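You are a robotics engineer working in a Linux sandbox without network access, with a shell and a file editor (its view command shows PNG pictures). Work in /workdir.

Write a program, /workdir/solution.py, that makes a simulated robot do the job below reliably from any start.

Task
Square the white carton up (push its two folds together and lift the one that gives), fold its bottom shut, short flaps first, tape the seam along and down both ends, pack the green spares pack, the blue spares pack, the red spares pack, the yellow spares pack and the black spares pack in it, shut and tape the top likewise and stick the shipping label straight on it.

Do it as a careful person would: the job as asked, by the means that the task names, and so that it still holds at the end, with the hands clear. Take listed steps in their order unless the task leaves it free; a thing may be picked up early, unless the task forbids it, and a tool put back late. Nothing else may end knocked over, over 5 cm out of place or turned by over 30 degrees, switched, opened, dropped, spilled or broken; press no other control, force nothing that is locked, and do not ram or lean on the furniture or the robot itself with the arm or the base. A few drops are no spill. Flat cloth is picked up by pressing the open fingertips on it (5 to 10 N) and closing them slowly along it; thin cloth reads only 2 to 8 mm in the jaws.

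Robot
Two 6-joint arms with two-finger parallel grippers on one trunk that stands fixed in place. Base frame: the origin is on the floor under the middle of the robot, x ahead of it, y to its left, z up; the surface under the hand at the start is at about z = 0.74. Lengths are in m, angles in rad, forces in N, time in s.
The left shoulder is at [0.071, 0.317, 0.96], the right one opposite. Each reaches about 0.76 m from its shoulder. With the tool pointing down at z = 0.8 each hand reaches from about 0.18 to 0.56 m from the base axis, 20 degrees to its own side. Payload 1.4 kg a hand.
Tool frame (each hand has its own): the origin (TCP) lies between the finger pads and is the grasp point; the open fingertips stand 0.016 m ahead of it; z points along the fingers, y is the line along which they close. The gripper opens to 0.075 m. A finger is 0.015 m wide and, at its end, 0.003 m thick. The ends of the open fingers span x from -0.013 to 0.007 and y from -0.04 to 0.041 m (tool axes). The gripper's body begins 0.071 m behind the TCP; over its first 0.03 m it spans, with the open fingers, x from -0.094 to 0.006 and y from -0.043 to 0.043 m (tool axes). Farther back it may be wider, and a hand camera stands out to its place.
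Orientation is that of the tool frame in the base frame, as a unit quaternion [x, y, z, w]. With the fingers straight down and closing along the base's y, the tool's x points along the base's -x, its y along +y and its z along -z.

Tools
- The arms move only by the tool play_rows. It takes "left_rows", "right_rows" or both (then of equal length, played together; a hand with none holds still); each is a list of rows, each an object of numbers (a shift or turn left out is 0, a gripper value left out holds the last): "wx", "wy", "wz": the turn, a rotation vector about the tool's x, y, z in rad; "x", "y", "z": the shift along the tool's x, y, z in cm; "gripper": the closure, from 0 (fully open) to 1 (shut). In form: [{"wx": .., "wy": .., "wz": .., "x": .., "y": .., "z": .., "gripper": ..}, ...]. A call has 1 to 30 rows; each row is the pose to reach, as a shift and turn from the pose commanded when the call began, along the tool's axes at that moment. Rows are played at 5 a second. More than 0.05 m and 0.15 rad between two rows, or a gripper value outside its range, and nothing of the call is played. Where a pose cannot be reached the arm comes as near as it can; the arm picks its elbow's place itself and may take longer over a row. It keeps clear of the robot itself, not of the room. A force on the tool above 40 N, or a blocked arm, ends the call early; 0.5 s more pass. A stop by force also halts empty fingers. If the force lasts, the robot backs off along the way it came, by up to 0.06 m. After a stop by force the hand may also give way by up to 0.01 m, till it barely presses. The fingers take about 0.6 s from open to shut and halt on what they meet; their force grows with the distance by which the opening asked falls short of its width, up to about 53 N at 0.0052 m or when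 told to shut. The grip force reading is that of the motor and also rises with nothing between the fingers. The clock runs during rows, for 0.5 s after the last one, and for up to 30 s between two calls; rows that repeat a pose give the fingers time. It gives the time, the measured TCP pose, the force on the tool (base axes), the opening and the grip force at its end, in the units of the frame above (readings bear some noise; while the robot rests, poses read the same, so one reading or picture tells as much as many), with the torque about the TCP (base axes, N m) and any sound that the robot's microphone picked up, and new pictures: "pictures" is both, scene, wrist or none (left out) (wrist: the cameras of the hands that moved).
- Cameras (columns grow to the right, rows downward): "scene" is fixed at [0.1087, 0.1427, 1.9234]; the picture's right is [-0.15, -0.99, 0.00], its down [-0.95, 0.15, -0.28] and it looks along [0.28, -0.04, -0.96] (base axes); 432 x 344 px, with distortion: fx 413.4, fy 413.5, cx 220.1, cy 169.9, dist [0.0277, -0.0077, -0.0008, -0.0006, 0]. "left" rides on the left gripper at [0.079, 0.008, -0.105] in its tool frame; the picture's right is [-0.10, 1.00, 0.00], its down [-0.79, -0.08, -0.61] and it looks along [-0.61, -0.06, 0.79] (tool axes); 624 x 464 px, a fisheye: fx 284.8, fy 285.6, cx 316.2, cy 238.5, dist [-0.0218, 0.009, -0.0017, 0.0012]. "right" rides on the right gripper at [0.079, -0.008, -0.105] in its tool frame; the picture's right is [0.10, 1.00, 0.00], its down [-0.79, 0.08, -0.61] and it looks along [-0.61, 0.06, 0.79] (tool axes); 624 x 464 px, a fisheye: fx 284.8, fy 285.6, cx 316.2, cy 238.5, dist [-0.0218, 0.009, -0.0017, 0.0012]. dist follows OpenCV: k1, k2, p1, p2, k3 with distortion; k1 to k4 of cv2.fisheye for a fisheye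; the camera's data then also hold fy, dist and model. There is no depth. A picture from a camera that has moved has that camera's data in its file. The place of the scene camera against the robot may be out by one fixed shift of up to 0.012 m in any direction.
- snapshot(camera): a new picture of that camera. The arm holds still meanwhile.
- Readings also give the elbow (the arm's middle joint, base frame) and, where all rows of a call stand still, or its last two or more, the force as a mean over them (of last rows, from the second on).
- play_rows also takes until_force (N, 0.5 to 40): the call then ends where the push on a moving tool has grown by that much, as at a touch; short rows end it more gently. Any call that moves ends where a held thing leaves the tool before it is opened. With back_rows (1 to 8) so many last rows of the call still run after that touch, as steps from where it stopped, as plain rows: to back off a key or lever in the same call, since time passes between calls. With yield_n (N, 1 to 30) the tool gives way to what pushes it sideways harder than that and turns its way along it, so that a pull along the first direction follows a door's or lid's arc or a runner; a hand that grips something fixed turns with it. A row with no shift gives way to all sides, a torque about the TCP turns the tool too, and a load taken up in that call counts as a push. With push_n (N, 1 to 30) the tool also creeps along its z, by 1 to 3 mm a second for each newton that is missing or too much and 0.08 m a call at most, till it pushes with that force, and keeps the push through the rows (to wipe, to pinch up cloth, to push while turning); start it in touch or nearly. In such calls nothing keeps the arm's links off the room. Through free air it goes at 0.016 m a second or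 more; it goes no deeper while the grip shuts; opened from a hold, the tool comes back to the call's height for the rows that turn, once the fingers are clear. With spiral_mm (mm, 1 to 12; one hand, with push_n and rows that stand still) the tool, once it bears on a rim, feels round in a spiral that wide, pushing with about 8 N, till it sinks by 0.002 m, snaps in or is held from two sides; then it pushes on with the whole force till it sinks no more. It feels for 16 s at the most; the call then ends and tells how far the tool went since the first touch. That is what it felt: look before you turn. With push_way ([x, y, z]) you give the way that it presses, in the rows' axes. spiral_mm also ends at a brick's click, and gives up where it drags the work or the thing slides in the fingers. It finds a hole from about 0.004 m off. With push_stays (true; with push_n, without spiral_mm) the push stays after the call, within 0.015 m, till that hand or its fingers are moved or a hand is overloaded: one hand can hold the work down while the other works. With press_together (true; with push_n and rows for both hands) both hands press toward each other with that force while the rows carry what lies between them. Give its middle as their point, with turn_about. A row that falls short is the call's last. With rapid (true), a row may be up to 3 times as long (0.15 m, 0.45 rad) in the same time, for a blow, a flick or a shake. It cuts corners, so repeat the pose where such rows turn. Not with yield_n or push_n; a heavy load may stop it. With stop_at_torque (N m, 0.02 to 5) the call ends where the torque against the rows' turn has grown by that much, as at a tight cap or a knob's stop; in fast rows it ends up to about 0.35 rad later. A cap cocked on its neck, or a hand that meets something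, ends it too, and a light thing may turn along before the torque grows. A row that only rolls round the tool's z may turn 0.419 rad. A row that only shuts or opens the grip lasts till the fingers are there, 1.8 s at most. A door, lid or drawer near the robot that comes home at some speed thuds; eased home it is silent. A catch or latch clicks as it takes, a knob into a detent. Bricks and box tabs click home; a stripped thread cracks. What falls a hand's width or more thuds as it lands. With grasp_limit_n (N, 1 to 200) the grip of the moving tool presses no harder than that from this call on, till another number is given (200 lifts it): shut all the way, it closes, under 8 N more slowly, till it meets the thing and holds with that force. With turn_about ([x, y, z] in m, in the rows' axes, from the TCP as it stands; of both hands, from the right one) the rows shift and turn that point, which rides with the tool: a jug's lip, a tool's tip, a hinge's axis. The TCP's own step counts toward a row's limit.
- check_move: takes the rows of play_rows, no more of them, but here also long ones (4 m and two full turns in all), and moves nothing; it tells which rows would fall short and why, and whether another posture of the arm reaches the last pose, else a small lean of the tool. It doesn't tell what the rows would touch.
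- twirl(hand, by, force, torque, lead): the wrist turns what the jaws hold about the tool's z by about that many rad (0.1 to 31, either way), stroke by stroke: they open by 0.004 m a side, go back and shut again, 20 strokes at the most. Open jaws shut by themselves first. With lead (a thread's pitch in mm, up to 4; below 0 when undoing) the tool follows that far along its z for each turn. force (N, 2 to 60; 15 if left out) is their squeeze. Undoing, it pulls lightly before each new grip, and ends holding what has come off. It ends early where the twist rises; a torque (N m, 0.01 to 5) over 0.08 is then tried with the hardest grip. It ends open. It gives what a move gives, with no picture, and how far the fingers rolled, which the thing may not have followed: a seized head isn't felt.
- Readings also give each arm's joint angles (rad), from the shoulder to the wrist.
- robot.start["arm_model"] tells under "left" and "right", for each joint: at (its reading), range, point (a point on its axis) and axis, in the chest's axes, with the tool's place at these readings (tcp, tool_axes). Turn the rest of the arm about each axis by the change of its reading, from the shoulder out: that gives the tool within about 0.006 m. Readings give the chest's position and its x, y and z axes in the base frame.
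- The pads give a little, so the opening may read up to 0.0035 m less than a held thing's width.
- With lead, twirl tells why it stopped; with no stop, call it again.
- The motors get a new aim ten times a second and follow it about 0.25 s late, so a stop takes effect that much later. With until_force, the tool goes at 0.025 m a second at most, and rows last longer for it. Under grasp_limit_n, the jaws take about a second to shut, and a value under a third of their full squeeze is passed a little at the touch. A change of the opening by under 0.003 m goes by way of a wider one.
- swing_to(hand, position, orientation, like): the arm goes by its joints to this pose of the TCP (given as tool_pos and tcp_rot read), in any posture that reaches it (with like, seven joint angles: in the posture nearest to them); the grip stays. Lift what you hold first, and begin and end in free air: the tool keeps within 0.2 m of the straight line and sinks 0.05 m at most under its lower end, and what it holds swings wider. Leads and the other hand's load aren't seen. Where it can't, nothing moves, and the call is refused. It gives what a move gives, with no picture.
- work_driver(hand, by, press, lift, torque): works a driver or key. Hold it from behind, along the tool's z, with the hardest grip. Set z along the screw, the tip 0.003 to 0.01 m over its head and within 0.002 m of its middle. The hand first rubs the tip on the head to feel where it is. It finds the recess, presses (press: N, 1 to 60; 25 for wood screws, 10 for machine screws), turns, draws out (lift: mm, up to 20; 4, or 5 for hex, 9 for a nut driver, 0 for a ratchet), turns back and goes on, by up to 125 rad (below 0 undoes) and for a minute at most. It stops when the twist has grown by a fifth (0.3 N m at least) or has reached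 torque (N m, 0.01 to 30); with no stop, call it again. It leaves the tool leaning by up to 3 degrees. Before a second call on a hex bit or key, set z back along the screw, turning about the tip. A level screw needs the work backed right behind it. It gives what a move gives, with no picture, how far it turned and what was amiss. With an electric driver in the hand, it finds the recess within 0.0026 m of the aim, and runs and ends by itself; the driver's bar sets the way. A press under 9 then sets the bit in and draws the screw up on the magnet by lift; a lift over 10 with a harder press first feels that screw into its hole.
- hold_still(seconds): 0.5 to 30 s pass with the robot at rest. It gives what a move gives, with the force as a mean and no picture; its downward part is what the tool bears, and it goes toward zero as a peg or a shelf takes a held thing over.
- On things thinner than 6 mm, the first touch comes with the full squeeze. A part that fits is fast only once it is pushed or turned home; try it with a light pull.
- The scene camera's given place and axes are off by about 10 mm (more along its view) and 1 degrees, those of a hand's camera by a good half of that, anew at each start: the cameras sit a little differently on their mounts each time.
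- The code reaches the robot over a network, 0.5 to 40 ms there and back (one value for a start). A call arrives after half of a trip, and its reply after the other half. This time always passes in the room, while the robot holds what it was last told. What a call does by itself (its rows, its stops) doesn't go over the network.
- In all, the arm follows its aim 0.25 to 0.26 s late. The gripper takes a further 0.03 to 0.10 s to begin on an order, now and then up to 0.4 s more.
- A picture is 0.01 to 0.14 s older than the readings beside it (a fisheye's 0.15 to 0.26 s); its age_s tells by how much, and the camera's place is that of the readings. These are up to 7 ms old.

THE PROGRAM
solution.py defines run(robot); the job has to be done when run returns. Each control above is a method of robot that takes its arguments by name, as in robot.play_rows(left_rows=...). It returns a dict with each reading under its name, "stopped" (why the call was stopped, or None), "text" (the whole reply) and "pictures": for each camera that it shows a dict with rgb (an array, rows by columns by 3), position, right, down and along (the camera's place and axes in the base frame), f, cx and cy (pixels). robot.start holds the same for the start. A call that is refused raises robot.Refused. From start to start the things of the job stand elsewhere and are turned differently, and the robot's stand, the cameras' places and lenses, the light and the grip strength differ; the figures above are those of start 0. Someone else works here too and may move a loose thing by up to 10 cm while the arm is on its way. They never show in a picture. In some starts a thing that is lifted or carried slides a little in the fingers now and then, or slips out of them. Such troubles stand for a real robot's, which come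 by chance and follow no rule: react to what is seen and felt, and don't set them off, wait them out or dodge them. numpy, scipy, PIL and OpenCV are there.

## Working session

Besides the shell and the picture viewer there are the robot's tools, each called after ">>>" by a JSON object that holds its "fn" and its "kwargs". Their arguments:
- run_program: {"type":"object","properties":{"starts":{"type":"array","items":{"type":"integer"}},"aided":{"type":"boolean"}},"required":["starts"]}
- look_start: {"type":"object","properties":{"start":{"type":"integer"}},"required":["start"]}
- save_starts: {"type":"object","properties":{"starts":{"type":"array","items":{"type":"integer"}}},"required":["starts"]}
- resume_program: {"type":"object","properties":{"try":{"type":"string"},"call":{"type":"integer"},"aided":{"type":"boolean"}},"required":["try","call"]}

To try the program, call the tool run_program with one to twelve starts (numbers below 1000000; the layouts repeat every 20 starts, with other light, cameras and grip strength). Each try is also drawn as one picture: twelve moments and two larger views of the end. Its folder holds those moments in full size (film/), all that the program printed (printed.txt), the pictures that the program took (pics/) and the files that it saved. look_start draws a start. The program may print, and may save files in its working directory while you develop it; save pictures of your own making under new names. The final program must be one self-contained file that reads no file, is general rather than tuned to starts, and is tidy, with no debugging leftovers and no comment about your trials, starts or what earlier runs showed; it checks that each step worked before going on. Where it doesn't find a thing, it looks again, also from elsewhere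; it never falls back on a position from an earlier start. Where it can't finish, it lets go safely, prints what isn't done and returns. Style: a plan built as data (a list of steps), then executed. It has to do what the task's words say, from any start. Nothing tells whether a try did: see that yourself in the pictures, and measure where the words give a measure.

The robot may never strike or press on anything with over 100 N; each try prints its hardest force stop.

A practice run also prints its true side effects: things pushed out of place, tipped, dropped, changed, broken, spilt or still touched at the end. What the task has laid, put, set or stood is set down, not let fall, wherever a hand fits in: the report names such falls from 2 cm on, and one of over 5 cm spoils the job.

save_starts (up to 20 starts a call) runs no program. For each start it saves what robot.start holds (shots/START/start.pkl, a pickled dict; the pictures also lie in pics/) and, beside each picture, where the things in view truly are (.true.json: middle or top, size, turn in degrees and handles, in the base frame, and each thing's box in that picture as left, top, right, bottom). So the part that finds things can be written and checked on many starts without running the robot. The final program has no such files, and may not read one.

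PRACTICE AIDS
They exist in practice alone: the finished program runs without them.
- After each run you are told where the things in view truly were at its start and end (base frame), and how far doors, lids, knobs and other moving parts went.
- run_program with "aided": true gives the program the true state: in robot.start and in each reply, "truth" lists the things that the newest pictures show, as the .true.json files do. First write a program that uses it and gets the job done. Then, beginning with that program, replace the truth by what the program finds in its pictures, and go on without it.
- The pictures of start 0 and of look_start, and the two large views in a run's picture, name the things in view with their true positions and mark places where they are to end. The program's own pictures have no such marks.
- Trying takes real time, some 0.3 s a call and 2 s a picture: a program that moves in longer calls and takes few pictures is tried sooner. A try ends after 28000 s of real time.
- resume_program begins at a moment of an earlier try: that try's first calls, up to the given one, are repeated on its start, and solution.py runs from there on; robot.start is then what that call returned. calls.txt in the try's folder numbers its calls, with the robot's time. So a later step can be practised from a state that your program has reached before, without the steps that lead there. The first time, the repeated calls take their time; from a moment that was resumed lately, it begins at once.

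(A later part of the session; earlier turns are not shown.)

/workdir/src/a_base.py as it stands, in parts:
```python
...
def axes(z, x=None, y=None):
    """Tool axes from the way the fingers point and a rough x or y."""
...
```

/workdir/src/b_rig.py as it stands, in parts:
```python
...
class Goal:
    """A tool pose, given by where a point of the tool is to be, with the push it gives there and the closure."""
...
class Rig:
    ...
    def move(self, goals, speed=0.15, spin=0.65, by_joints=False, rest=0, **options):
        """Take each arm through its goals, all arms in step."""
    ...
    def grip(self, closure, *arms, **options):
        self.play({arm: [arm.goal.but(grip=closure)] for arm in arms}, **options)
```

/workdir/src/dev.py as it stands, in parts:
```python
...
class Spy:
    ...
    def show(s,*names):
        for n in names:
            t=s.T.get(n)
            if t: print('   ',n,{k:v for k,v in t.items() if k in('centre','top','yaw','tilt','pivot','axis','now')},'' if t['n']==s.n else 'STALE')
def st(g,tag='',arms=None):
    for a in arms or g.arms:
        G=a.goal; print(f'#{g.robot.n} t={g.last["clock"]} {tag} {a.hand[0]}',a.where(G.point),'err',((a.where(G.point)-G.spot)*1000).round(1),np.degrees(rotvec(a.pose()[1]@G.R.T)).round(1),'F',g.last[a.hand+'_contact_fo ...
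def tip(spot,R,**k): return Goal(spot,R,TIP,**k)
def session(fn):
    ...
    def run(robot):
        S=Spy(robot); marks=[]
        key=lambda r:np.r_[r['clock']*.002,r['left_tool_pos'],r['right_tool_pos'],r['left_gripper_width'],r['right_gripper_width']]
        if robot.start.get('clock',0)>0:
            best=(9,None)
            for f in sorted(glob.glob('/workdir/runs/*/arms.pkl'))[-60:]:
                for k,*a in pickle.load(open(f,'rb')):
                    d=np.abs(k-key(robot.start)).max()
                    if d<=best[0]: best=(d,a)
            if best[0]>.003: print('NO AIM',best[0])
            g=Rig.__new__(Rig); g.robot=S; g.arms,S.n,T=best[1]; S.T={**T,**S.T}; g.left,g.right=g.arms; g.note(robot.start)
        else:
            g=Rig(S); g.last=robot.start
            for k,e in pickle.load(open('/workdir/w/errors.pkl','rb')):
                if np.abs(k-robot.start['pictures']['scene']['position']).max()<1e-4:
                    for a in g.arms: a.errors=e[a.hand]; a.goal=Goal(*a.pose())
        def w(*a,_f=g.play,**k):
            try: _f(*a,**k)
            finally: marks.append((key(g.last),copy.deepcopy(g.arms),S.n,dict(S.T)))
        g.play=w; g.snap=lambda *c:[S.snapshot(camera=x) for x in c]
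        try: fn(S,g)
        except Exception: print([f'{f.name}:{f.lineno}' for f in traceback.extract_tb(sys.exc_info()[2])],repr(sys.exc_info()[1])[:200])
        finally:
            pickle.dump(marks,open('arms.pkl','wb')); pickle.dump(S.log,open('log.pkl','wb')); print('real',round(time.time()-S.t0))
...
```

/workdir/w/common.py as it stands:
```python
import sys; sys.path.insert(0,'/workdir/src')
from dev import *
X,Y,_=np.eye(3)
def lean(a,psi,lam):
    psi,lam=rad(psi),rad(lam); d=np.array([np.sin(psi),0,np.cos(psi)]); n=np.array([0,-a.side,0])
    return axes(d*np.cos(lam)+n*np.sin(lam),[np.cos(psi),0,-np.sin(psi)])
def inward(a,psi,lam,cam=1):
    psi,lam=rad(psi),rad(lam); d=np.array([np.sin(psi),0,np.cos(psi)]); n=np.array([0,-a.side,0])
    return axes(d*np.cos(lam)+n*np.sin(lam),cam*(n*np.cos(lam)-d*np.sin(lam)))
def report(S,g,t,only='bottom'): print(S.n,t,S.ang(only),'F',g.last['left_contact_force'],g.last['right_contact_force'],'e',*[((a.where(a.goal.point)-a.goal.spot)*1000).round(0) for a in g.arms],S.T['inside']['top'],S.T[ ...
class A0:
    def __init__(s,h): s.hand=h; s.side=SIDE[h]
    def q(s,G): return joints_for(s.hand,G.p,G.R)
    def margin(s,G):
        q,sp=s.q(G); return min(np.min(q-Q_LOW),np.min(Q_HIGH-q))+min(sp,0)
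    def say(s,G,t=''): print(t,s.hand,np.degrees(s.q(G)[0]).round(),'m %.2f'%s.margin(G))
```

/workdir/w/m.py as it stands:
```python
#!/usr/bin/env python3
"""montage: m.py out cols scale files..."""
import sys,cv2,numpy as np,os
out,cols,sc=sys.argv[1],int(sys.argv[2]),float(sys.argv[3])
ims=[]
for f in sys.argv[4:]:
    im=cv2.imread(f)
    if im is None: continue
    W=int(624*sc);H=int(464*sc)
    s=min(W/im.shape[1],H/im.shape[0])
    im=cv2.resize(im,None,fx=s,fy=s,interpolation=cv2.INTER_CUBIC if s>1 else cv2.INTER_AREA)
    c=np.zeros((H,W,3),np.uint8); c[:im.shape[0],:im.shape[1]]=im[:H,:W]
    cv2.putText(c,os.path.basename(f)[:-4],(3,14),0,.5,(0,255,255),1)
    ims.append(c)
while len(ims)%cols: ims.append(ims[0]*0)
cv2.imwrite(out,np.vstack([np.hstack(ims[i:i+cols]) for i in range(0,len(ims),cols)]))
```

```bash
cd /workdir; cat > solution.py <<'E'
import sys; sys.path.insert(0,'/workdir/w')
from common import *
@session
def run(S,g):
    L,R=g.arms; c=np.array([.441,.001,.876]); rep=lambda t:report(S,g,t)
    def pinch(al,out=0,**k): return Goal(c+[.087,.102+out,.0505]+(-X*np.sin(rad(al))+UP*np.cos(rad(al)))*.064,inward(L,180-al,45,1),**k)
    g.move({a:a.goal.but(Y*a.side*.12+UP*.05) for a in g.arms})
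    hold=tip(c+[-.04,0,.047-.022],lean(R,165,0))
    g.move({R:hold.but([0,-.1,.12],R=lean(R,150,20),grip=0),L:pinch(0,.09,grip=.3)},by_joints=True)
    g.move({R:[hold.but(UP*.06),hold.but(push=-4*UP)],L:pinch(0)},speed=.08); rep('ready')
    g.grip(1,L)
    g.move({L:[pinch(al) for al in(20,40,55)]},speed=.05); rep(55)
    g.move({R:[hold.but(UP*.06),hold.but([0,-.03,.125],R=lean(R,150,10))]},speed=.1); rep('up')
    def near(x,z,f=(0,0,0),**k): return tip(c+[x,.02,.0505+.004+z],inward(R,178,20,-1),push=f,**k)
    g.move({R:near(-.065,.105),L:pinch(68)},by_joints=True); rep('round')
    g.move({R:near(-.065,.058)},speed=.1); g.snap('scene','right')
    for al in [0,20,40,55,66]:
        n=np.array([np.cos(rad(al)),0,-np.sin(rad(al))])*3.2
        g.move({R:near(-.089+.0375+.058*np.sin(rad(al)),.058*np.cos(rad(al)),n),L:pinch(68,push=-n*[.7,0,0])},speed=.05); rep(al)
    g.move({R:near(0,.02,-4*UP),L:pinch(68)}); g.snap('scene','left'); rep('both')
    g.move({L:pinch(68).but(UP*.003,grip=.82)},rest=2); g.move({L:pinch(68,.07).but(UP*.003)},speed=.08); rep('out')
    for z,f in[(.01,8),(0,8),(0,12)]:
        g.move({R:near(0,z,-f*UP)},speed=.05); rep(z)
    g.snap('scene','left','right')
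    seam=tip(c+[0,.09,.0545],inward(L,180,45,-1))
    g.move({L:L.goal.but([0,.05,.08])}); g.move({L:seam.but([0,.08,.08],grip=.1)},by_joints=True); g.move({L:[seam.but(UP*.02),seam,seam.but(push=-12*UP)]},speed=.06); rep('held')
    g.move({R:[near(0,.04),near(0,.06).but(-Y*.2)]},speed=.1); rep('away')
    g.snap('scene','left','right')
E
```

```text
(no output)
```

>>> {"fn": "resume_program", "kwargs": {"try": "026_start0", "call": 80, "aided": true}}

```text
start 0: the program ran to its end; ended at 151 s after 28 calls; force stops 0; side effects: ship carton back bottom is still touched; picture: runs/033_start0/film.png
truly, at the start (base frame, m): white carton middle [0.366, 0.153, 0.742], turned -73.0 degrees; spares pack middle [0.649, 0.178, 0.76], turned 89.0 degrees; white carton inside top [0.323, 0.14, 0.828], turned -73.0 degrees; spares pack middle [0.455, 0.547, 0.756], turned 20.0 degrees; spares pack middle [0.442, 0.365, 0.753], turned -110.0 degrees; spares pack middle [0.551, 0.447, 0.755], turned -124.0 degrees; spares pack middle [0.594, 0.312, 0.752], turned -43.0 degrees; shipping label middle [0.622, -0.415, 0.815], turned -126.0 degrees; white carton back bottom flap middle [0.324, -0.037, 0.752], turned to 0.0 degrees (shut 90.0, open 0.0); white carton back wall middle [0.414, -0.01, 0.752], turned to 178.0 degrees (shut 90.0, open 0.0); white carton front bottom flap middle [0.276, 0.126, 0.742], turned to 0.0 degrees (shut 90.0, open 0.0); white carton left bottom flap middle [0.269, 0.161, 0.749], turned to 0.0 degrees (shut 90.0, open 0.0); white carton back top flap middle [0.504, 0.017, 0.752], turned to 0.0 degrees (shut 90.0, open 0.0); white carton left wall middle [0.356, 0.187, 0.749], turned to 2.0 degrees (shut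 90.0, open 0.0); white carton front top flap middle [0.456, 0.18, 0.742], turned to 0.0 degrees (shut 90.0, open 0.0); red tape gun middle [0.463, -0.256, 0.769], turned 2.0 degrees
truly, at the end (base frame, m): white carton middle [0.442, 0.106, 0.869], turned -66.0 degrees; spares pack middle [0.649, 0.178, 0.76], turned 89.0 degrees; white carton inside top [0.498, 0.127, 0.946], turned -66.0 degrees; spares pack middle [0.455, 0.547, 0.756], turned 20.0 degrees; spares pack middle [0.442, 0.365, 0.753], turned -110.0 degrees; spares pack middle [0.551, 0.447, 0.755], turned -124.0 degrees; spares pack middle [0.594, 0.312, 0.752], turned -43.0 degrees; shipping label middle [0.622, -0.415, 0.815], turned -126.0 degrees; white carton front bottom flap middle [0.408, 0.086, 0.954], turned to 1.3 degrees (shut 90.0, open 0.0); white carton left bottom flap middle [0.464, 0.198, 0.954], turned to 86.3 degrees (shut 90.0, open 0.0); white carton right bottom flap middle [0.528, 0.055, 0.947], turned to 84.9 degrees (shut 90.0, open 0.0); white carton back bottom flap middle [0.535, 0.142, 1.011], turned to 33.2 degrees (shut 90.0, open 0.0); white carton left wall middle [0.464, 0.248, 0.912], turned to 90.4 degrees (shut 90.0, open 0.0); white carton right wall middle [0.565, 0.027, 0.9], turned to 90.4 degrees (shut 90.0, open 0.0); white carton back wall middle [0.586, 0.169, 0.942], turned to 89.6 degrees (shut 90.0, open 0.0); white carton front top flap middle [0.477, 0.126, 0.784], turned to 1.7 degrees (shut 90.0, open 0.0)
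truly, parts that move: white carton back bottom flap turns from 90 (shut) to 0 (open) degrees: 0 at the start, 0 to 67.6 on the way, 33.2 at the end; white carton back wall turns from 90 (shut) to 0 (open) degrees: 178 at the start, 89.6 to 178 on the way, 89.6 at the end; white carton front bottom flap turns from 90 (shut) to 0 (open) degrees: 0 at the start, 0 to 13.7 on the way, 1.3 at the end; white carton left bottom flap turns from 90 (shut) to 0 (open) degrees: 0 at the start, 0 to 101 on the way, 86.3 at the end; white carton back top flap turns from 90 (shut) to 0 (open) degrees: 0 at the start, 0 to 1.3 on the way, 1.3 at the end; white carton left wall turns from 90 (shut) to 0 (open) degrees: 2 at the start, 2 to 90.4 on the way, 90.4 at the end; white carton front top flap turns from 90 (shut) to 0 (open) degrees: 0 at the start, -1.9 to 1.7 on the way, 1.7 at the end; white carton right bottom flap turns from 90 (shut) to 0 (open) degrees: 80.8 at the start, 80.8 to 116.7 on the way, 84.9 at the end
84 ready  bbf=0 bw=90 fbf=0 lbf=101 lw=90 rbf=112 rw=90 F [7.2, 0.5, 1.5] [2.1, 2.7, 3.4] e [-1. -2. -1.] [-6. -8. -6.] [0.441, 0.001, 0.921] -90.0
86 55  bbf=50 bw=92 fbf=0 lbf=94 lw=88 rbf=117 rw=88 F [2.8, 1.5, 5.2] [-3.4, 0.3, -1.0] e [4. 2. 5.] [-15.  -9.  -8.] [0.443, 0.009, 0.925] -88.0
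87 up  bbf=52 bw=92 fbf=0 lbf=86 lw=88 rbf=89 rw=88 F [0.6, 0.0, 2.7] [2.3, 3.3, 2.2] e [5. 1. 6.] [ 1. -3. -1.] [0.445, 0.01, 0.925] -89.0
88 round  bbf=66 bw=92 fbf=0 lbf=87 lw=88 rbf=89 F [1.1, -0.4, 3.3] [-2.5, -2.0, -3.9] e [2. 0. 3.] [17. 20.  5.] [0.44, 0.009, 0.922] -90.0
92 0  bbf=67 bw=92 fbf=4 lbf=88 lw=88 rbf=89 rw=88 F [2.0, 0.6, 2.4] [-4.3, 0.6, 1.4] e [2. 1. 2.] [5. 4. 1.] [0.442, 0.009, 0.922] -89.0
93 20  bbf=67 bw=92 fbf=10 lbf=88 lw=88 rbf=89 rw=88 F [1.3, 0.5, 1.6] [-8.6, -1.9, 0.7] e [4. 2. 1.] [-4.  2.  1.] [0.445, 0.011, 0.921] -88.0
94 40  bbf=67 bw=92 fbf=13 lbf=88 lw=88 rbf=89 rw=88 F [4.7, -1.2, 2.7] [-10.4, -3.4, 2.7] e [5. 3. 0.] [-18.   1.  -0.] [0.447, 0.011, 0.921] -88.0
95 55  bbf=68 bw=92 fbf=14 lbf=88 lw=88 rbf=89 rw=88 F [2.8, -0.2, 1.4] [-11.2, -3.4, 5.5] e [7. 5. 0.] [-25.   0.   1.] [0.451, 0.013, 0.921] -87.0
96 66  bbf=68 bw=92 fbf=11 lbf=88 lw=88 rbf=89 rw=88 F [6.7, 2.2, 0.3] [-7.8, 1.2, 8.6] e [8. 5. 0.] [-33.  -3.  -1.] [0.453, 0.013, 0.921] -86.0
99 both  bbf=68 bw=92 fbf=8 lbf=88 lw=88 rbf=89 rw=88 F [0.8, 1.3, 2.1] [-0.8, 3.5, 6.7] e [ 9.  5. -0.] [-35.  -5.  -4.] [0.453, 0.013, 0.921] -86.0
101 out  bbf=56 bw=92 fbf=2 lbf=87 lw=88 rbf=89 rw=88 F [0.8, -2.0, 0.0] [-0.9, -0.7, 0.0] e [2. 1. 8.] [-6. -1. -4.] [0.482, 0.076, 0.921] -64.0
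102 0.01  bbf=56 bw=92 fbf=2 lbf=87 lw=88 rbf=89 rw=88 F [1.1, -2.1, 0.3] [4.6, 4.0, 3.4] e [2. 1. 8.] [-11.  -4. -10.] [0.482, 0.076, 0.921] -64.0
103 0  bbf=56 bw=92 fbf=2 lbf=87 lw=88 rbf=89 rw=88 F [0.8, -0.4, 0.8] [1.2, 1.4, 12.9] e [2. 1. 8.] [-9. -4. -2.] [0.482, 0.076, 0.921] -64.0
104 0  bbf=56 bw=92 fbf=3 lbf=87 lw=88 rbf=89 rw=88 F [1.8, -1.7, 0.4] [0.1, 2.0, 17.1] e [2. 1. 8.] [-9. -4. -3.] [0.482, 0.076, 0.921] -64.0
['run:57', 'run:26', 'move:134', 'w:54', 'play:156', 'check_stop:110'] Trouble('the move was stopped: stopped in row 4 (left hand): the held thing left the tool; the commanded pose is now the measured one')
real 33
```

```bash
cd /workdir; cat > solution.py <<'E'
import sys; sys.path.insert(0,'/workdir/w')
from common import *
@session
def run(S,g):
    L,R=g.arms; c=np.array([.441,.008,.876]); rep=lambda t:report(S,g,t)
    def pinch(al,out=0,**k): return Goal(c+[.087,.095+out,.0505]+(-X*np.sin(rad(al))+UP*np.cos(rad(al)))*.064,inward(L,180-al,45,1),**k)
    def press(al,d=0,f=0,**k):
        n=X*np.cos(rad(al))+UP*np.sin(rad(al)); u=-X*np.sin(rad(al))+UP*np.cos(rad(al))
        return tip(c+[.087,-.06,.0505]+u*.06+n*(.004+d),inward(R,175,35,-1),push=-n*f,**k)
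    g.move({R:press(68,.06,grip=1),L:pinch(68)},by_joints=True); rep('round')
    g.move({R:[press(68,.01),press(68,0,3)]},speed=.06); rep('both'); g.snap('scene','right')
    g.move({L:pinch(68).but(UP*.003,grip=.82)},rest=2); rep('open'); g.move({L:pinch(68,.07).but(UP*.003)},speed=.08); rep('out')
    g.move({R:[press(90,0,4),press(90,0,10)]},speed=.05); rep('flat')
    def near(x,z,f=(0,0,0),**k): return tip(c+[x,.06,.0505+.004+z],inward(L,178,35,-1),push=f,**k)
    g.move({L:pinch(30,.1).but(UP*.05)}); g.move({L:near(-.065,.058,grip=0).but(Y*.13)},by_joints=True)
    g.move({L:near(-.065,.058)},speed=.1); g.snap('scene','left')
    for al in [0,20,40,55,66]:
        n=np.array([np.cos(rad(al)),0,-np.sin(rad(al))])*3.2
        g.move({L:near(-.089+.0375+.058*np.sin(rad(al)),.058*np.cos(rad(al)),n)},speed=.05); rep(al)
    for z,f in[(.01,5),(0,5),(0,12)]:
        g.move({L:near(0,z,-f*UP)},speed=.05); rep(z)
    g.snap('scene','left','right')
    g.move({R:[press(90,.04),press(90,.06).but(-Y*.2)]},speed=.1); rep('away')
    g.snap('scene','left','right')
E
```

```text
(no output)
```

>>> {"fn": "resume_program", "kwargs": {"try": "033_start0", "call": 87, "aided": true}}

```text
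start 0: the program ran to its end; ended at 163 s after 28 calls; force stops 0; side effects: ship carton back bottom is still touched; picture: runs/034_start0/film.png
truly, at the start (base frame, m): white carton middle [0.366, 0.153, 0.742], turned -73.0 degrees; spares pack middle [0.649, 0.178, 0.76], turned 89.0 degrees; white carton inside top [0.323, 0.14, 0.828], turned -73.0 degrees; spares pack middle [0.455, 0.547, 0.756], turned 20.0 degrees; spares pack middle [0.442, 0.365, 0.753], turned -110.0 degrees; spares pack middle [0.551, 0.447, 0.755], turned -124.0 degrees; spares pack middle [0.594, 0.312, 0.752], turned -43.0 degrees; shipping label middle [0.622, -0.415, 0.815], turned -126.0 degrees; white carton back bottom flap middle [0.324, -0.037, 0.752], turned to 0.0 degrees (shut 90.0, open 0.0); white carton back wall middle [0.414, -0.01, 0.752], turned to 178.0 degrees (shut 90.0, open 0.0); white carton front bottom flap middle [0.276, 0.126, 0.742], turned to 0.0 degrees (shut 90.0, open 0.0); white carton left bottom flap middle [0.269, 0.161, 0.749], turned to 0.0 degrees (shut 90.0, open 0.0); white carton back top flap middle [0.504, 0.017, 0.752], turned to 0.0 degrees (shut 90.0, open 0.0); white carton left wall middle [0.356, 0.187, 0.749], turned to 2.0 degrees (shut 90.0, open 0.0); white carton front top flap middle [0.456, 0.18, 0.742], turned to 0.0 degrees (shut 90.0, open 0.0); red tape gun middle [0.463, -0.256, 0.769], turned 2.0 degrees
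truly, at the end (base frame, m): white carton middle [0.357, 0.008, 0.876], turned -89.0 degrees; spares pack middle [0.649, 0.178, 0.76], turned 89.0 degrees; white carton inside top [0.443, 0.009, 0.921], turned -89.0 degrees; spares pack middle [0.455, 0.547, 0.756], turned 20.0 degrees; spares pack middle [0.442, 0.365, 0.753], turned -110.0 degrees; spares pack middle [0.551, 0.447, 0.755], turned -124.0 degrees; spares pack middle [0.594, 0.312, 0.752], turned -43.0 degrees; shipping label middle [0.622, -0.415, 0.815], turned -126.0 degrees; white carton left bottom flap middle [0.441, 0.084, 0.923], turned to 90.0 degrees (shut 90.0, open 0.0); white carton left wall middle [0.443, 0.127, 0.876], turned to 87.7 degrees (shut 90.0, open 0.0); white carton back bottom flap middle [0.487, 0.003, 0.927], turned to 90.3 degrees (shut 90.0, open 0.0); white carton front bottom flap middle [0.356, 0.008, 0.97], turned to -0.6 degrees (shut 90.0, open 0.0); white carton back wall middle [0.53, 0.003, 0.876], turned to 92.3 degrees (shut 90.0, open 0.0); white carton right bottom flap middle [0.446, -0.073, 0.923], turned to 90.0 degrees (shut 90.0, open 0.0); white carton left top flap middle [0.442, 0.127, 0.786], turned to -0.0 degrees (shut 90.0, open 0.0); white carton front top flap middle [0.357, 0.008, 0.783], turned to 0.7 degrees (shut 90.0, open 0.0)
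truly, parts that move: white carton back bottom flap turns from 90 (shut) to 0 (open) degrees: 0 at the start, 0 to 90.3 on the way, 90.3 at the end; white carton back wall turns from 90 (shut) to 0 (open) degrees: 178 at the start, 90 to 178 on the way, 92.3 at the end; white carton front bottom flap turns from 90 (shut) to 0 (open) degrees: 0 at the start, -0.6 to 0.1 on the way, -0.6 at the end; white carton left bottom flap turns from 90 (shut) to 0 (open) degrees: 0 at the start, 0 to 101 on the way, 90 at the end; white carton back top flap turns from 90 (shut) to 0 (open) degrees: 0 at the start, 0 to 1.6 on the way, 1.6 at the end; white carton left wall turns from 90 (shut) to 0 (open) degrees: 2 at the start, 2 to 90 on the way, 87.7 at the end; white carton front top flap turns from 90 (shut) to 0 (open) degrees: 0 at the start, -1.9 to 1.5 on the way, 0.7 at the end; white carton right bottom flap turns from 90 (shut) to 0 (open) degrees: 80.8 at the start, 80.8 to 116.7 on the way, 90 at the end
88 round  bbf=66 bw=92 fbf=0 lbf=87 lw=88 rbf=89 rw=88 F [1.6, -0.8, 4.1] [-6.0, -2.4, -3.4] e [ 1. -0.  3.] [ 2.  0. -1.] [0.439, 0.009, 0.922] -90.0
89 both  bbf=68 bw=92 fbf=0 lbf=88 lw=88 rbf=89 rw=88 F [-1.0, 0.3, 1.2] [2.6, 0.3, 8.6] e [ 1. -0.  0.] [-3. -1. -0.] [0.439, 0.009, 0.921] -89.0
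92 open  bbf=68 bw=92 fbf=0 lbf=88 lw=88 rbf=89 rw=88 F [0.1, 0.6, -2.0] [2.2, -0.5, 7.4] e [2. 0. 1.] [-3. -2. -1.] [0.439, 0.009, 0.921] -89.0
93 out  bbf=68 bw=92 fbf=0 lbf=88 lw=88 rbf=89 rw=88 F [-0.3, -0.4, -3.4] [2.0, -0.7, 6.9] e [2. 0. 1.] [-3. -2. -1.] [0.439, 0.009, 0.921] -89.0
94 flat  bbf=90 bw=92 fbf=0 lbf=90 lw=88 rbf=90 rw=88 F [0.5, 0.5, -3.4] [0.6, -0.9, 12.6] e [ 0. -0.  1.] [-2. -3. -3.] [0.439, 0.009, 0.921] -89.0
101 0  bbf=90 bw=92 fbf=-1 lbf=90 lw=88 rbf=90 rw=88 F [-3.9, 1.9, -1.9] [-2.0, -0.9, 10.4] e [14. -3.  4.] [-1. -4. -3.] [0.44, 0.009, 0.921] -89.0
102 20  bbf=90 bw=92 fbf=-1 lbf=90 lw=88 rbf=90 rw=88 F [-4.5, 1.7, -2.8] [-2.3, -1.2, 10.0] e [16. -3.  3.] [-2. -4. -2.] [0.44, 0.009, 0.921] -89.0
103 40  bbf=90 bw=92 fbf=-1 lbf=90 lw=88 rbf=90 rw=88 F [-4.1, 1.3, -1.9] [-1.7, -1.0, 10.0] e [11.  1. -1.] [-2. -4. -2.] [0.44, 0.009, 0.921] -89.0
104 55  bbf=90 bw=92 fbf=-1 lbf=90 lw=88 rbf=90 rw=88 F [-4.5, 0.8, -2.1] [-1.4, -1.2, 11.2] e [ 7.  2. -1.] [-2. -4. -2.] [0.44, 0.009, 0.921] -89.0
105 66  bbf=90 bw=92 fbf=-1 lbf=90 lw=88 rbf=90 rw=88 F [-0.2, -0.6, 2.1] [-1.4, -1.2, 10.9] e [ 3.  4. -3.] [-2. -4. -2.] [0.44, 0.009, 0.921] -89.0
106 0.01  bbf=90 bw=92 fbf=-1 lbf=90 lw=88 rbf=90 rw=88 F [0.7, 0.4, 1.2] [-1.1, -0.7, 11.0] e [-6.  6. -7.] [-2. -4. -2.] [0.44, 0.009, 0.921] -89.0
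107 0  bbf=90 bw=92 fbf=-1 lbf=90 lw=88 rbf=90 rw=88 F [-3.5, 4.0, 13.7] [-0.9, -1.2, 9.0] e [-5.  6. -1.] [ 0. -4. -3.] [0.442, 0.009, 0.921] -89.0
108 0  bbf=90 bw=92 fbf=-1 lbf=90 lw=88 rbf=90 rw=88 F [-2.9, 4.6, 20.9] [-0.6, -0.8, 9.0] e [-4.  6. -3.] [ 1. -4. -3.] [0.442, 0.009, 0.921] -89.0
112 away  bbf=90 bw=92 fbf=-1 lbf=90 lw=88 rbf=90 F [-2.5, 3.8, 21.2] [-4.0, 1.5, -1.8] e [-3.  6. -3.] [ 1. -2.  0.] [0.443, 0.009, 0.921] -89.0
real 28
```

```bash
cd /workdir; python3 w/m.py w/a.png 4 .7 runs/034_start0/pics/*.png
```

```text
(no output)
```

View /workdir/w/a.png

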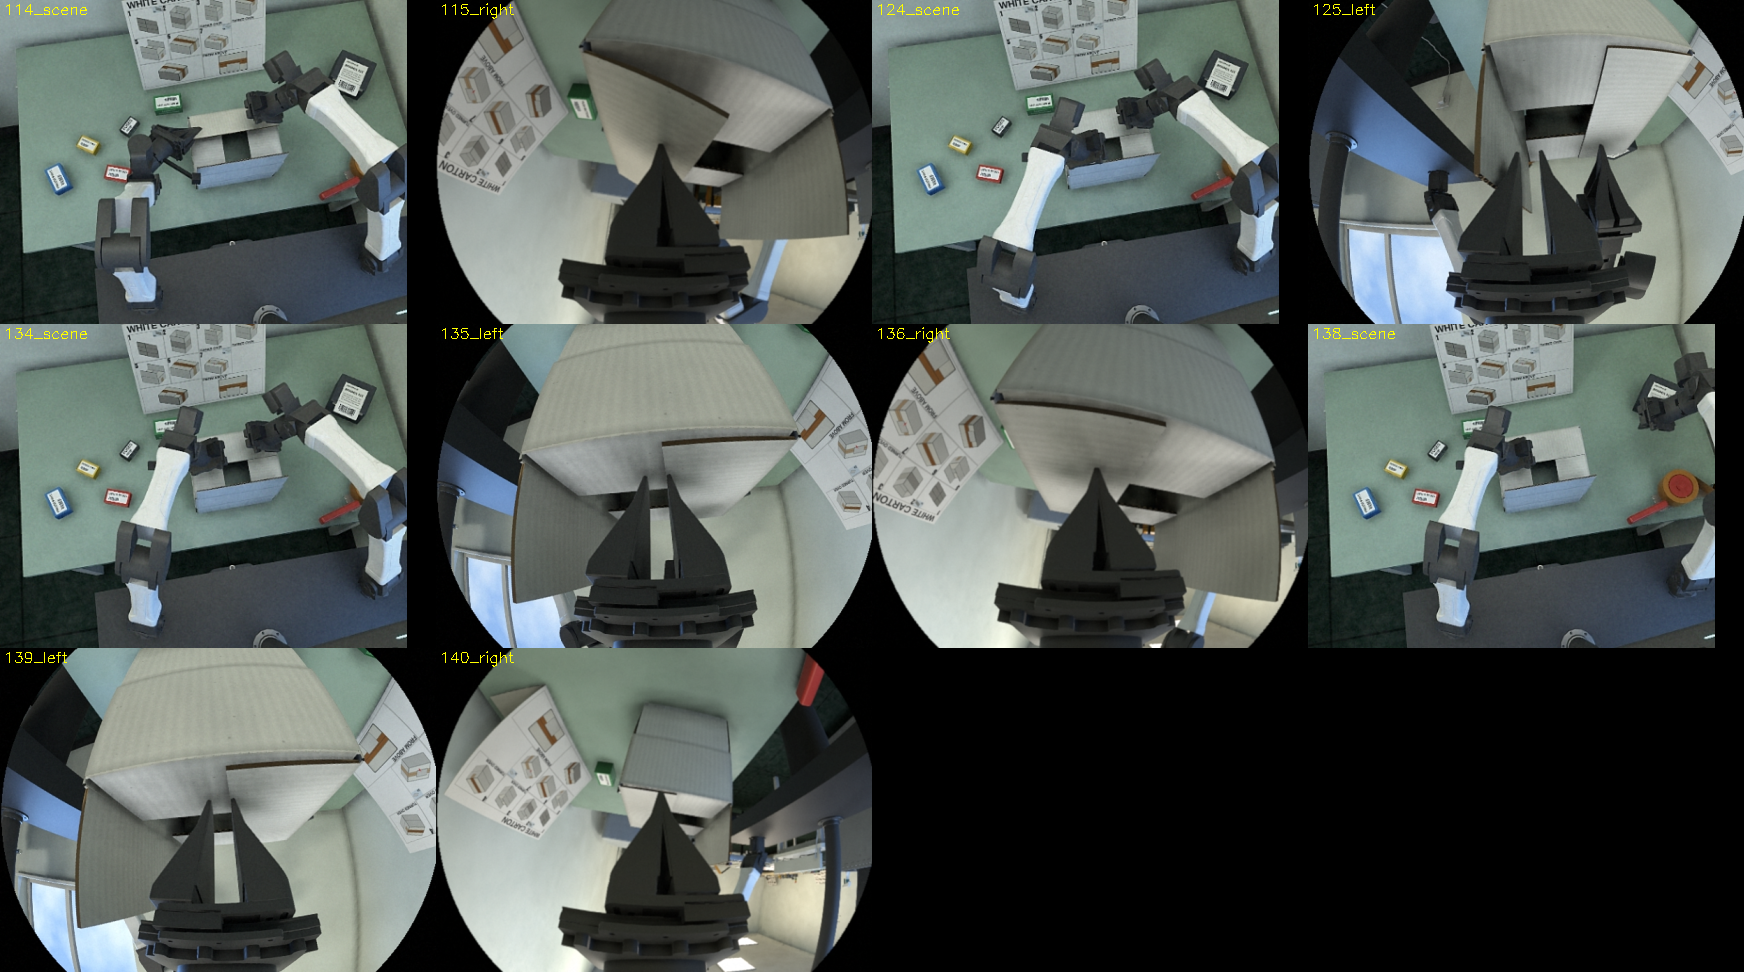

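```bash
cd /workdir; cat > solution.py <<'E'
import sys; sys.path.insert(0,'/workdir/w')
from common import *
@session
def run(S,g):
    L,R=g.arms; c=np.array([.441,.008,.876]); rep=lambda t:report(S,g,t)
    def near(x,z,f=(0,0,0),**k): return tip(c+[x,.075,.0505+.004+z],inward(L,178,35,-1),push=f,**k)
    g.move({L:L.goal.but([0,.04,.08])}); g.move({L:near(-.065,.058).but(Y*.12,grip=0)},by_joints=True)
    g.move({L:near(-.065,.058)},speed=.1); g.snap('scene','left')
    for al in [0,20,40,55,66]:
        n=np.array([np.cos(rad(al)),0,-np.sin(rad(al))])*3.2
        g.move({L:near(-.089+.0375+.058*np.sin(rad(al)),.058*np.cos(rad(al)),n)},speed=.05); rep(al)
    for z,f in[(.01,5),(0,5),(0,10)]:
        g.move({L:near(0,z,-f*UP)},speed=.05); rep(z)
    g.move({R:[R.goal.but(UP*.04,push=0*UP),R.goal.but([0,-.2,.06],push=0*UP)]},speed=.1); rep('away')
    a=rad(-75); h=Goal(np.array([0.29,-0.33,0.769])+rz(a)[:,0]*.015,rz(a+np.pi)@DOWN)
    g.move({R:h.but(UP*.1,grip=0)},by_joints=True); g.snap('scene','right'); S.show('red tape gun'); g.move({R:h},speed=.08); g.grip(1,R)
    R.load=(3.8,np.array([.07,0,0])); g.move({R:h.but(UP*.2)},rest=2); st(g,'lifted',[R])
    ROL=np.array([0.187,0.03,0.0])
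    def gun(y,z,gam,f=(0,0,0)):
        u=np.array([0,np.sin(rad(gam)),-np.cos(rad(gam))])
        return Goal([0.446,y,z],axes([1,0,0],u),ROL,f)
    g.move({R:[gun(-.27,.92,0)]},by_joints=True,rest=2); st(g,'hover',[R])
    g.move({R:[gun(-.17,.87,10)]},rest=2); st(g,'hover',[R])
    g.snap('scene','left','right'); S.show('red tape gun')
E
```

```text
(no output)
```

>>> {"fn": "resume_program", "kwargs": {"try": "034_start0", "call": 94, "aided": true}}

```text
start 0: the program ran to its end; ended at 175 s after 25 calls; force stops 0; side effects: ship carton left bottom is still touched; ship carton front bottom is still touched; ship gun is still touched; picture: runs/035_start0/film.png
truly, at the start (base frame, m): white carton middle [0.366, 0.153, 0.742], turned -73.0 degrees; spares pack middle [0.649, 0.178, 0.76], turned 89.0 degrees; white carton inside top [0.323, 0.14, 0.828], turned -73.0 degrees; spares pack middle [0.455, 0.547, 0.756], turned 20.0 degrees; spares pack middle [0.442, 0.365, 0.753], turned -110.0 degrees; spares pack middle [0.551, 0.447, 0.755], turned -124.0 degrees; spares pack middle [0.594, 0.312, 0.752], turned -43.0 degrees; shipping label middle [0.622, -0.415, 0.815], turned -126.0 degrees; white carton back bottom flap middle [0.324, -0.037, 0.752], turned to 0.0 degrees (shut 90.0, open 0.0); white carton back wall middle [0.414, -0.01, 0.752], turned to 178.0 degrees (shut 90.0, open 0.0); white carton front bottom flap middle [0.276, 0.126, 0.742], turned to 0.0 degrees (shut 90.0, open 0.0); white carton left bottom flap middle [0.269, 0.161, 0.749], turned to 0.0 degrees (shut 90.0, open 0.0); white carton back top flap middle [0.504, 0.017, 0.752], turned to 0.0 degrees (shut 90.0, open 0.0); white carton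 left wall middle [0.356, 0.187, 0.749], turned to 2.0 degrees (shut 90.0, open 0.0); white carton front top flap middle [0.456, 0.18, 0.742], turned to 0.0 degrees (shut 90.0, open 0.0); red tape gun middle [0.463, -0.256, 0.769], turned 2.0 degrees
truly, at the end (base frame, m): white carton middle [0.376, 0.011, 0.876], turned -99.0 degrees; spares pack middle [0.649, 0.178, 0.76], turned 89.0 degrees; white carton inside top [0.462, -0.002, 0.921], turned -99.0 degrees; spares pack middle [0.455, 0.547, 0.756], turned 20.0 degrees; spares pack middle [0.442, 0.365, 0.753], turned -110.0 degrees; spares pack middle [0.551, 0.447, 0.755], turned -124.0 degrees; spares pack middle [0.594, 0.312, 0.752], turned -43.0 degrees; shipping label middle [0.622, -0.415, 0.815], turned -126.0 degrees; white carton left bottom flap middle [0.476, 0.079, 0.919], turned to 95.2 degrees (shut 90.0, open 0.0); red tape gun middle [0.448, -0.239, 0.995], turned 90.0 degrees; white carton left wall middle [0.481, 0.122, 0.876], turned to 91.9 degrees (shut 90.0, open 0.0); white carton front bottom flap middle [0.378, 0.011, 0.97], turned to 2.3 degrees (shut 90.0, open 0.0); white carton back bottom flap middle [0.515, -0.004, 0.953], turned to 53.0 degrees (shut 90.0, open 0.0); white carton left top flap middle [0.481, 0.122, 0.786], turned to -0.0 degrees (shut 90.0, open 0.0); white carton back wall middle [0.549, -0.009, 0.876], turned to 88.1 degrees (shut 90.0, open 0.0); white carton right bottom flap middle [0.449, -0.077, 0.926], turned to 86.1 degrees (shut 90.0, open 0.0)
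truly, parts that move: white carton back bottom flap turns from 90 (shut) to 0 (open) degrees: 0 at the start, 0 to 90.3 on the way, 53 at the end; white carton back wall turns from 90 (shut) to 0 (open) degrees: 178 at the start, 87.9 to 178 on the way, 88.1 at the end; white carton front bottom flap turns from 90 (shut) to 0 (open) degrees: 0 at the start, 0 to 6 on the way, 2.3 at the end; white carton left bottom flap turns from 90 (shut) to 0 (open) degrees: 0 at the start, 0 to 95.2 on the way, 95.2 at the end; white carton back top flap turns from 90 (shut) to 0 (open) degrees: 0 at the start, 0 to 1.7 on the way, 1.7 at the end; white carton left wall turns from 90 (shut) to 0 (open) degrees: 2 at the start, 2 to 92.1 on the way, 91.9 at the end; white carton front top flap turns from 90 (shut) to 0 (open) degrees: 0 at the start, 0 to 3.8 on the way, 0.5 at the end; white carton right bottom flap turns from 90 (shut) to 0 (open) degrees: 88.9 at the start, 86.1 to 90 on the way, 86.1 at the end
100 0  bbf=90 bw=92 fbf=3 lbf=90 lw=88 rbf=90 rw=88 F [-5.8, 1.9, -2.0] [-0.1, -0.5, 9.1] e [7. 0. 0.] [ 1. -4. -3.] [0.442, 0.009, 0.921] -90.0
101 20  bbf=90 bw=89 fbf=4 lbf=90 lw=91 rbf=90 rw=91 F [-6.5, 2.1, -0.6] [3.1, 0.0, 9.9] e [ 5. -0.  1.] [ 5. -3. -3.] [0.452, 0.003, 0.921] -94.0
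102 40  bbf=90 bw=88 fbf=6 lbf=90 lw=92 rbf=90 rw=92 F [-8.0, 0.6, 0.8] [1.4, 0.3, 8.0] e [-1. -1.  0.] [ 8. -3. -3.] [0.458, -0.001, 0.921] -97.0
103 55  bbf=90 bw=88 fbf=6 lbf=90 lw=92 rbf=90 rw=92 F [-3.3, 0.0, 3.3] [1.7, -0.4, 7.7] e [-8.  1. -0.] [ 9. -4. -3.] [0.461, -0.002, 0.921] -98.0
104 66  bbf=90 bw=88 fbf=4 lbf=90 lw=92 rbf=90 rw=92 F [-4.2, 0.2, 3.7] [1.0, 0.2, 8.0] e [-14.   2.  -2.] [ 9. -4. -3.] [0.462, -0.002, 0.921] -99.0
105 0.01  bbf=90 bw=88 fbf=2 lbf=90 lw=92 rbf=90 rw=92 F [1.8, -0.9, 3.2] [1.3, -0.7, 9.9] e [-16.   4.  -6.] [ 9. -4. -3.] [0.462, -0.002, 0.921] -99.0
106 0  bbf=90 bw=88 fbf=2 lbf=91 lw=92 rbf=90 rw=92 F [-0.2, 1.3, 12.7] [2.4, -0.1, 8.5] e [-17.   5.  -3.] [ 9. -4. -3.] [0.461, -0.002, 0.921] -99.0
107 0  bbf=90 bw=88 fbf=2 lbf=92 lw=92 rbf=90 rw=92 F [-5.1, 2.2, 14.9] [1.9, -0.3, 8.6] e [-17.   5.  -5.] [ 9. -4. -3.] [0.461, -0.002, 0.921] -99.0
108 away  bbf=53 bw=88 fbf=2 lbf=94 lw=92 rbf=86 F [-2.9, 2.5, 13.6] [-4.9, 0.7, -2.1] e [-17.   6.  -5.] [ 0. -2. -2.] [0.462, -0.002, 0.921] -99.0
    red tape gun {'centre': [0.322, -0.383, 0.769], 'yaw': -74.0, 'tilt': 0} 
#114 t=168.9 lifted r [ 0.294 -0.344  0.969] err [-0.   0.8 -0.2] [-0.   0.3  0.3] F [0.5, 0.4, -6.3] w 0.0218 m 0.25
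#115 t=173.7 hover r [ 0.445 -0.269  0.92 ] err [-1.   1.1  0.1] [ 0.5  0.3 -0.2] F [2.3, -0.3, -2.6] w 0.0218 m 0.56
#116 t=175.2 hover r [ 0.445 -0.17   0.867] err [-0.9 -0.3 -2.9] [0.2 0.3 0. ] F [0.3, 0.1, -0.8] w 0.0218 m 0.38
    red tape gun {'centre': [0.448, -0.239, 0.995], 'yaw': 90.0, 'tilt': 90} 
real 32
```

```bash
cd /workdir; cat > solution.py <<'E'
import sys; sys.path.insert(0,'/workdir/w')
from common import *
@session
def run(S,g):
    L,R=g.arms; c=np.array([.441,.008,.876]); rep=lambda t:report(S,g,t)
    def near(x,z,f=(0,0,0),y=.01,**k): return tip(c+[x,y,.0505+.004+z],inward(L,178,42,-1),push=f,**k)
    g.move({L:L.goal.but([0,.04,.08])}); g.move({L:near(-.065,.068).but(Y*.18,grip=0)},by_joints=True)
    g.move({L:near(-.065,.068)},speed=.1); g.snap('scene','left'); A=R.goal
    for al in [0,10,20,30,40,55,66]:
        n=np.array([np.cos(rad(al)),0,-np.sin(rad(al))])*np.interp(al,[0,15],[1,5]); r=np.interp(al,[30,66],[.068,.058])
        g.move({L:near(-.089+.0375+r*np.sin(rad(al)),r*np.cos(rad(al)),n),R:A.but(push=[-.8*n[0],0,-13])},speed=.05); rep(al)
    g.move({L:[near(0,.01,-5*UP),near(0,0,-5*UP)],R:A},speed=.05); rep('flat')
    g.move({L:[near(0,.05),near(0,.05,y=.085)]},speed=.08); rep('up')
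    for z,f in[(.02,5),(0,5),(0,10)]:
        g.move({L:near(0,z,-f*UP,y=.085)},speed=.05); rep(z)
    g.move({R:[R.goal.but(UP*.04,push=0*UP),R.goal.but([0,-.2,.06],push=0*UP)]},speed=.1); rep('away')
    a=rad(-75); h=Goal(np.array([0.29,-0.33,0.769])+rz(a)[:,0]*.015,rz(a+np.pi)@DOWN)
    g.move({R:h.but(UP*.1,grip=0)},by_joints=True); g.move({R:h},speed=.08); g.grip(1,R)
    R.load=(3.8,np.array([.07,0,0])); g.move({R:h.but(UP*.2)},rest=2)
    ROL=np.array([0.187,0.03,0.0])
    def gun(y,z,gam,f=(0,0,0)):
        u=np.array([0,np.sin(rad(gam)),-np.cos(rad(gam))])
        return Goal([0.446,y,z],axes([1,0,0],u),ROL,f)
    g.move({R:[gun(-.27,.92,0)]},by_joints=True,rest=2)
    g.move({R:[gun(-.17,.87,10)]},rest=2); st(g,'hover',[R])
    g.snap('scene','left','right'); S.show('red tape gun')
E
```

```text
(no output)
```

>>> {"fn": "resume_program", "kwargs": {"try": "034_start0", "call": 94, "aided": true}}

```text
start 0: the program ran to its end; ended at 181 s after 27 calls; force stops 0; side effects: ship carton left bottom is still touched; ship carton front bottom is still touched; ship gun is still touched; picture: runs/036_start0/film.png
truly, at the start (base frame, m): white carton middle [0.366, 0.153, 0.742], turned -73.0 degrees; spares pack middle [0.649, 0.178, 0.76], turned 89.0 degrees; white carton inside top [0.323, 0.14, 0.828], turned -73.0 degrees; spares pack middle [0.455, 0.547, 0.756], turned 20.0 degrees; spares pack middle [0.442, 0.365, 0.753], turned -110.0 degrees; spares pack middle [0.551, 0.447, 0.755], turned -124.0 degrees; spares pack middle [0.594, 0.312, 0.752], turned -43.0 degrees; shipping label middle [0.622, -0.415, 0.815], turned -126.0 degrees; white carton back bottom flap middle [0.324, -0.037, 0.752], turned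 to 0.0 degrees (shut 90.0, open 0.0); white carton back wall middle [0.414, -0.01, 0.752], turned to 178.0 degrees (shut 90.0, open 0.0); white carton front bottom flap middle [0.276, 0.126, 0.742], turned to 0.0 degrees (shut 90.0, open 0.0); white carton left bottom flap middle [0.269, 0.161, 0.749], turned to 0.0 degrees (shut 90.0, open 0.0); white carton back top flap middle [0.504, 0.017, 0.752], turned to 0.0 degrees (shut 90.0, open 0.0); white carton left wall middle [0.356, 0.187, 0.749], turned to 2.0 degrees (shut 90.0, open 0.0); white carton front top flap middle [0.456, 0.18, 0.742], turned to 0.0 degrees (shut 90.0, open 0.0); red tape gun middle [0.463, -0.256, 0.769], turned 2.0 degrees
truly, at the end (base frame, m): white carton middle [0.382, 0.03, 0.876], turned -101.0 degrees; spares pack middle [0.649, 0.178, 0.76], turned 89.0 degrees; white carton inside top [0.467, 0.013, 0.921], turned -101.0 degrees; spares pack middle [0.455, 0.547, 0.756], turned 20.0 degrees; spares pack middle [0.442, 0.365, 0.753], turned -110.0 degrees; spares pack middle [0.551, 0.447, 0.755], turned -124.0 degrees; spares pack middle [0.594, 0.312, 0.752], turned -43.0 degrees; shipping label middle [0.622, -0.415, 0.815], turned -126.0 degrees; white carton left bottom flap middle [0.481, 0.087, 0.919], turned to 95.1 degrees (shut 90.0, open 0.0); red tape gun middle [0.449, -0.238, 0.994], turned 80.0 degrees; white carton left wall middle [0.491, 0.129, 0.876], turned to 87.8 degrees (shut 90.0, open 0.0); white carton front bottom flap middle [0.39, 0.028, 0.97], turned to 10.3 degrees (shut 90.0, open 0.0); white carton back bottom flap middle [0.517, -0.004, 0.953], turned to 53.3 degrees (shut 90.0, open 0.0); white carton left top flap middle [0.491, 0.129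, 0.786], turned to -0.0 degrees (shut 90.0, open 0.0); white carton right bottom flap middle [0.453, -0.068, 0.924], turned to 88.9 degrees (shut 90.0, open 0.0); white carton back wall middle [0.551, -0.011, 0.876], turned to 92.2 degrees (shut 90.0, open 0.0)
truly, parts that move: white carton back bottom flap turns from 90 (shut) to 0 (open) degrees: 0 at the start, 0 to 90.3 on the way, 53.3 at the end; white carton back wall turns from 90 (shut) to 0 (open) degrees: 178 at the start, 91.6 to 178 on the way, 92.2 at the end; white carton front bottom flap turns from 90 (shut) to 0 (open) degrees: 0 at the start, 0 to 25.2 on the way, 10.3 at the end; white carton left bottom flap turns from 90 (shut) to 0 (open) degrees: 0 at the start, 0 to 95.1 on the way, 95.1 at the end; white carton back top flap turns from 90 (shut) to 0 (open) degrees: 0 at the start, 0 to 1.6 on the way, 1.6 at the end; white carton left wall turns from 90 (shut) to 0 (open) degrees: 2 at the start, 2 to 88.4 on the way, 87.8 at the end; white carton front top flap turns from 90 (shut) to 0 (open) degrees: 0 at the start, 0 to 0.7 on the way, 0.5 at the end; white carton right bottom flap turns from 90 (shut) to 0 (open) degrees: 90 at the start, 88.9 to 90 on the way, 88.9 at the end
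100 0  bbf=90 bw=92 fbf=1 lbf=90 lw=88 rbf=90 rw=88 F [-4.4, 1.1, -0.9] [-2.4, -1.4, 14.3] e [ 4. -1.  1.] [-3. -3. -4.] [0.44, 0.009, 0.921] -89.0
101 10  bbf=90 bw=92 fbf=8 lbf=90 lw=88 rbf=90 rw=88 F [-7.7, 2.6, -1.0] [1.7, -0.6, 16.3] e [ 2. -0. -0.] [-3. -3. -4.] [0.441, 0.009, 0.921] -89.0
102 20  bbf=90 bw=92 fbf=13 lbf=90 lw=88 rbf=90 rw=88 F [-8.9, 2.4, 0.0] [5.4, -0.9, 15.7] e [-1.  0.  1.] [-2. -2. -4.] [0.443, 0.009, 0.921] -89.0
103 30  bbf=90 bw=92 fbf=17 lbf=90 lw=88 rbf=90 rw=88 F [-8.8, 2.2, 3.4] [4.3, -1.3, 15.5] e [-5. -0.  1.] [ 1. -2. -4.] [0.446, 0.009, 0.921] -89.0
104 40  bbf=90 bw=92 fbf=23 lbf=90 lw=88 rbf=90 rw=88 F [-5.5, 0.3, 7.6] [0.9, -1.6, 12.8] e [-7. -0.  4.] [ 2. -2. -4.] [0.446, 0.009, 0.921] -90.0
105 55  bbf=90 bw=92 fbf=25 lbf=90 lw=88 rbf=90 rw=88 F [-5.1, 0.3, 10.3] [1.1, 0.0, 11.2] e [-18.  -1.   1.] [ 4. -3. -5.] [0.448, 0.009, 0.921] -90.0
106 66  bbf=90 bw=92 fbf=21 lbf=90 lw=88 rbf=90 rw=88 F [-4.8, -1.4, 10.2] [4.0, 0.2, 12.2] e [-25.  -2.  -1.] [ 7. -3. -5.] [0.452, 0.009, 0.92] -90.0
107 flat  bbf=90 bw=92 fbf=14 lbf=90 lw=88 rbf=90 rw=88 F [-0.9, 1.9, 29.0] [2.6, 1.4, 12.0] e [-33.  -1.   6.] [ 7. -3. -4.] [0.45, 0.009, 0.921] -90.0
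108 up  bbf=90 bw=92 fbf=10 lbf=90 lw=88 rbf=90 rw=88 F [3.6, -1.2, 0.5] [-0.4, 0.2, 10.0] e [ 1. -1.  0.] [ 9. -2. -3.] [0.468, 0.013, 0.921] -101.0
109 0.02  bbf=90 bw=92 fbf=10 lbf=90 lw=88 rbf=90 rw=88 F [-0.4, -0.5, 1.4] [0.1, 0.1, 9.8] e [-6.  4. -6.] [ 9. -2. -3.] [0.467, 0.013, 0.921] -101.0
110 0  bbf=90 bw=92 fbf=10 lbf=95 lw=88 rbf=90 rw=88 F [2.7, 1.6, 10.8] [-0.4, -0.3, 7.5] e [-8.  4. -5.] [ 9. -2. -3.] [0.467, 0.013, 0.921] -101.0
111 0  bbf=90 bw=92 fbf=10 lbf=95 lw=88 rbf=90 rw=88 F [-1.3, 2.2, 13.4] [0.0, 0.1, 8.3] e [-8.  5. -6.] [ 9. -2. -3.] [0.467, 0.013, 0.921] -101.0
112 away  bbf=53 bw=92 fbf=10 lbf=95 lw=88 rbf=89 rw=88 F [0.7, 3.0, 14.9] [-4.3, 0.7, -1.7] e [-8.  5. -6.] [ 2. -1.  0.] [0.467, 0.013, 0.921] -102.0
#118 t=181.0 hover r [ 0.445 -0.169  0.866] err [-1.1  1.  -4. ] [0.2 0.5 0.2] F [-1.1, -0.9, -1.3] w 0.0218 m 0.38
    red tape gun {'centre': [0.449, -0.238, 0.994], 'yaw': 80.0, 'tilt': 92} 
real 36
```

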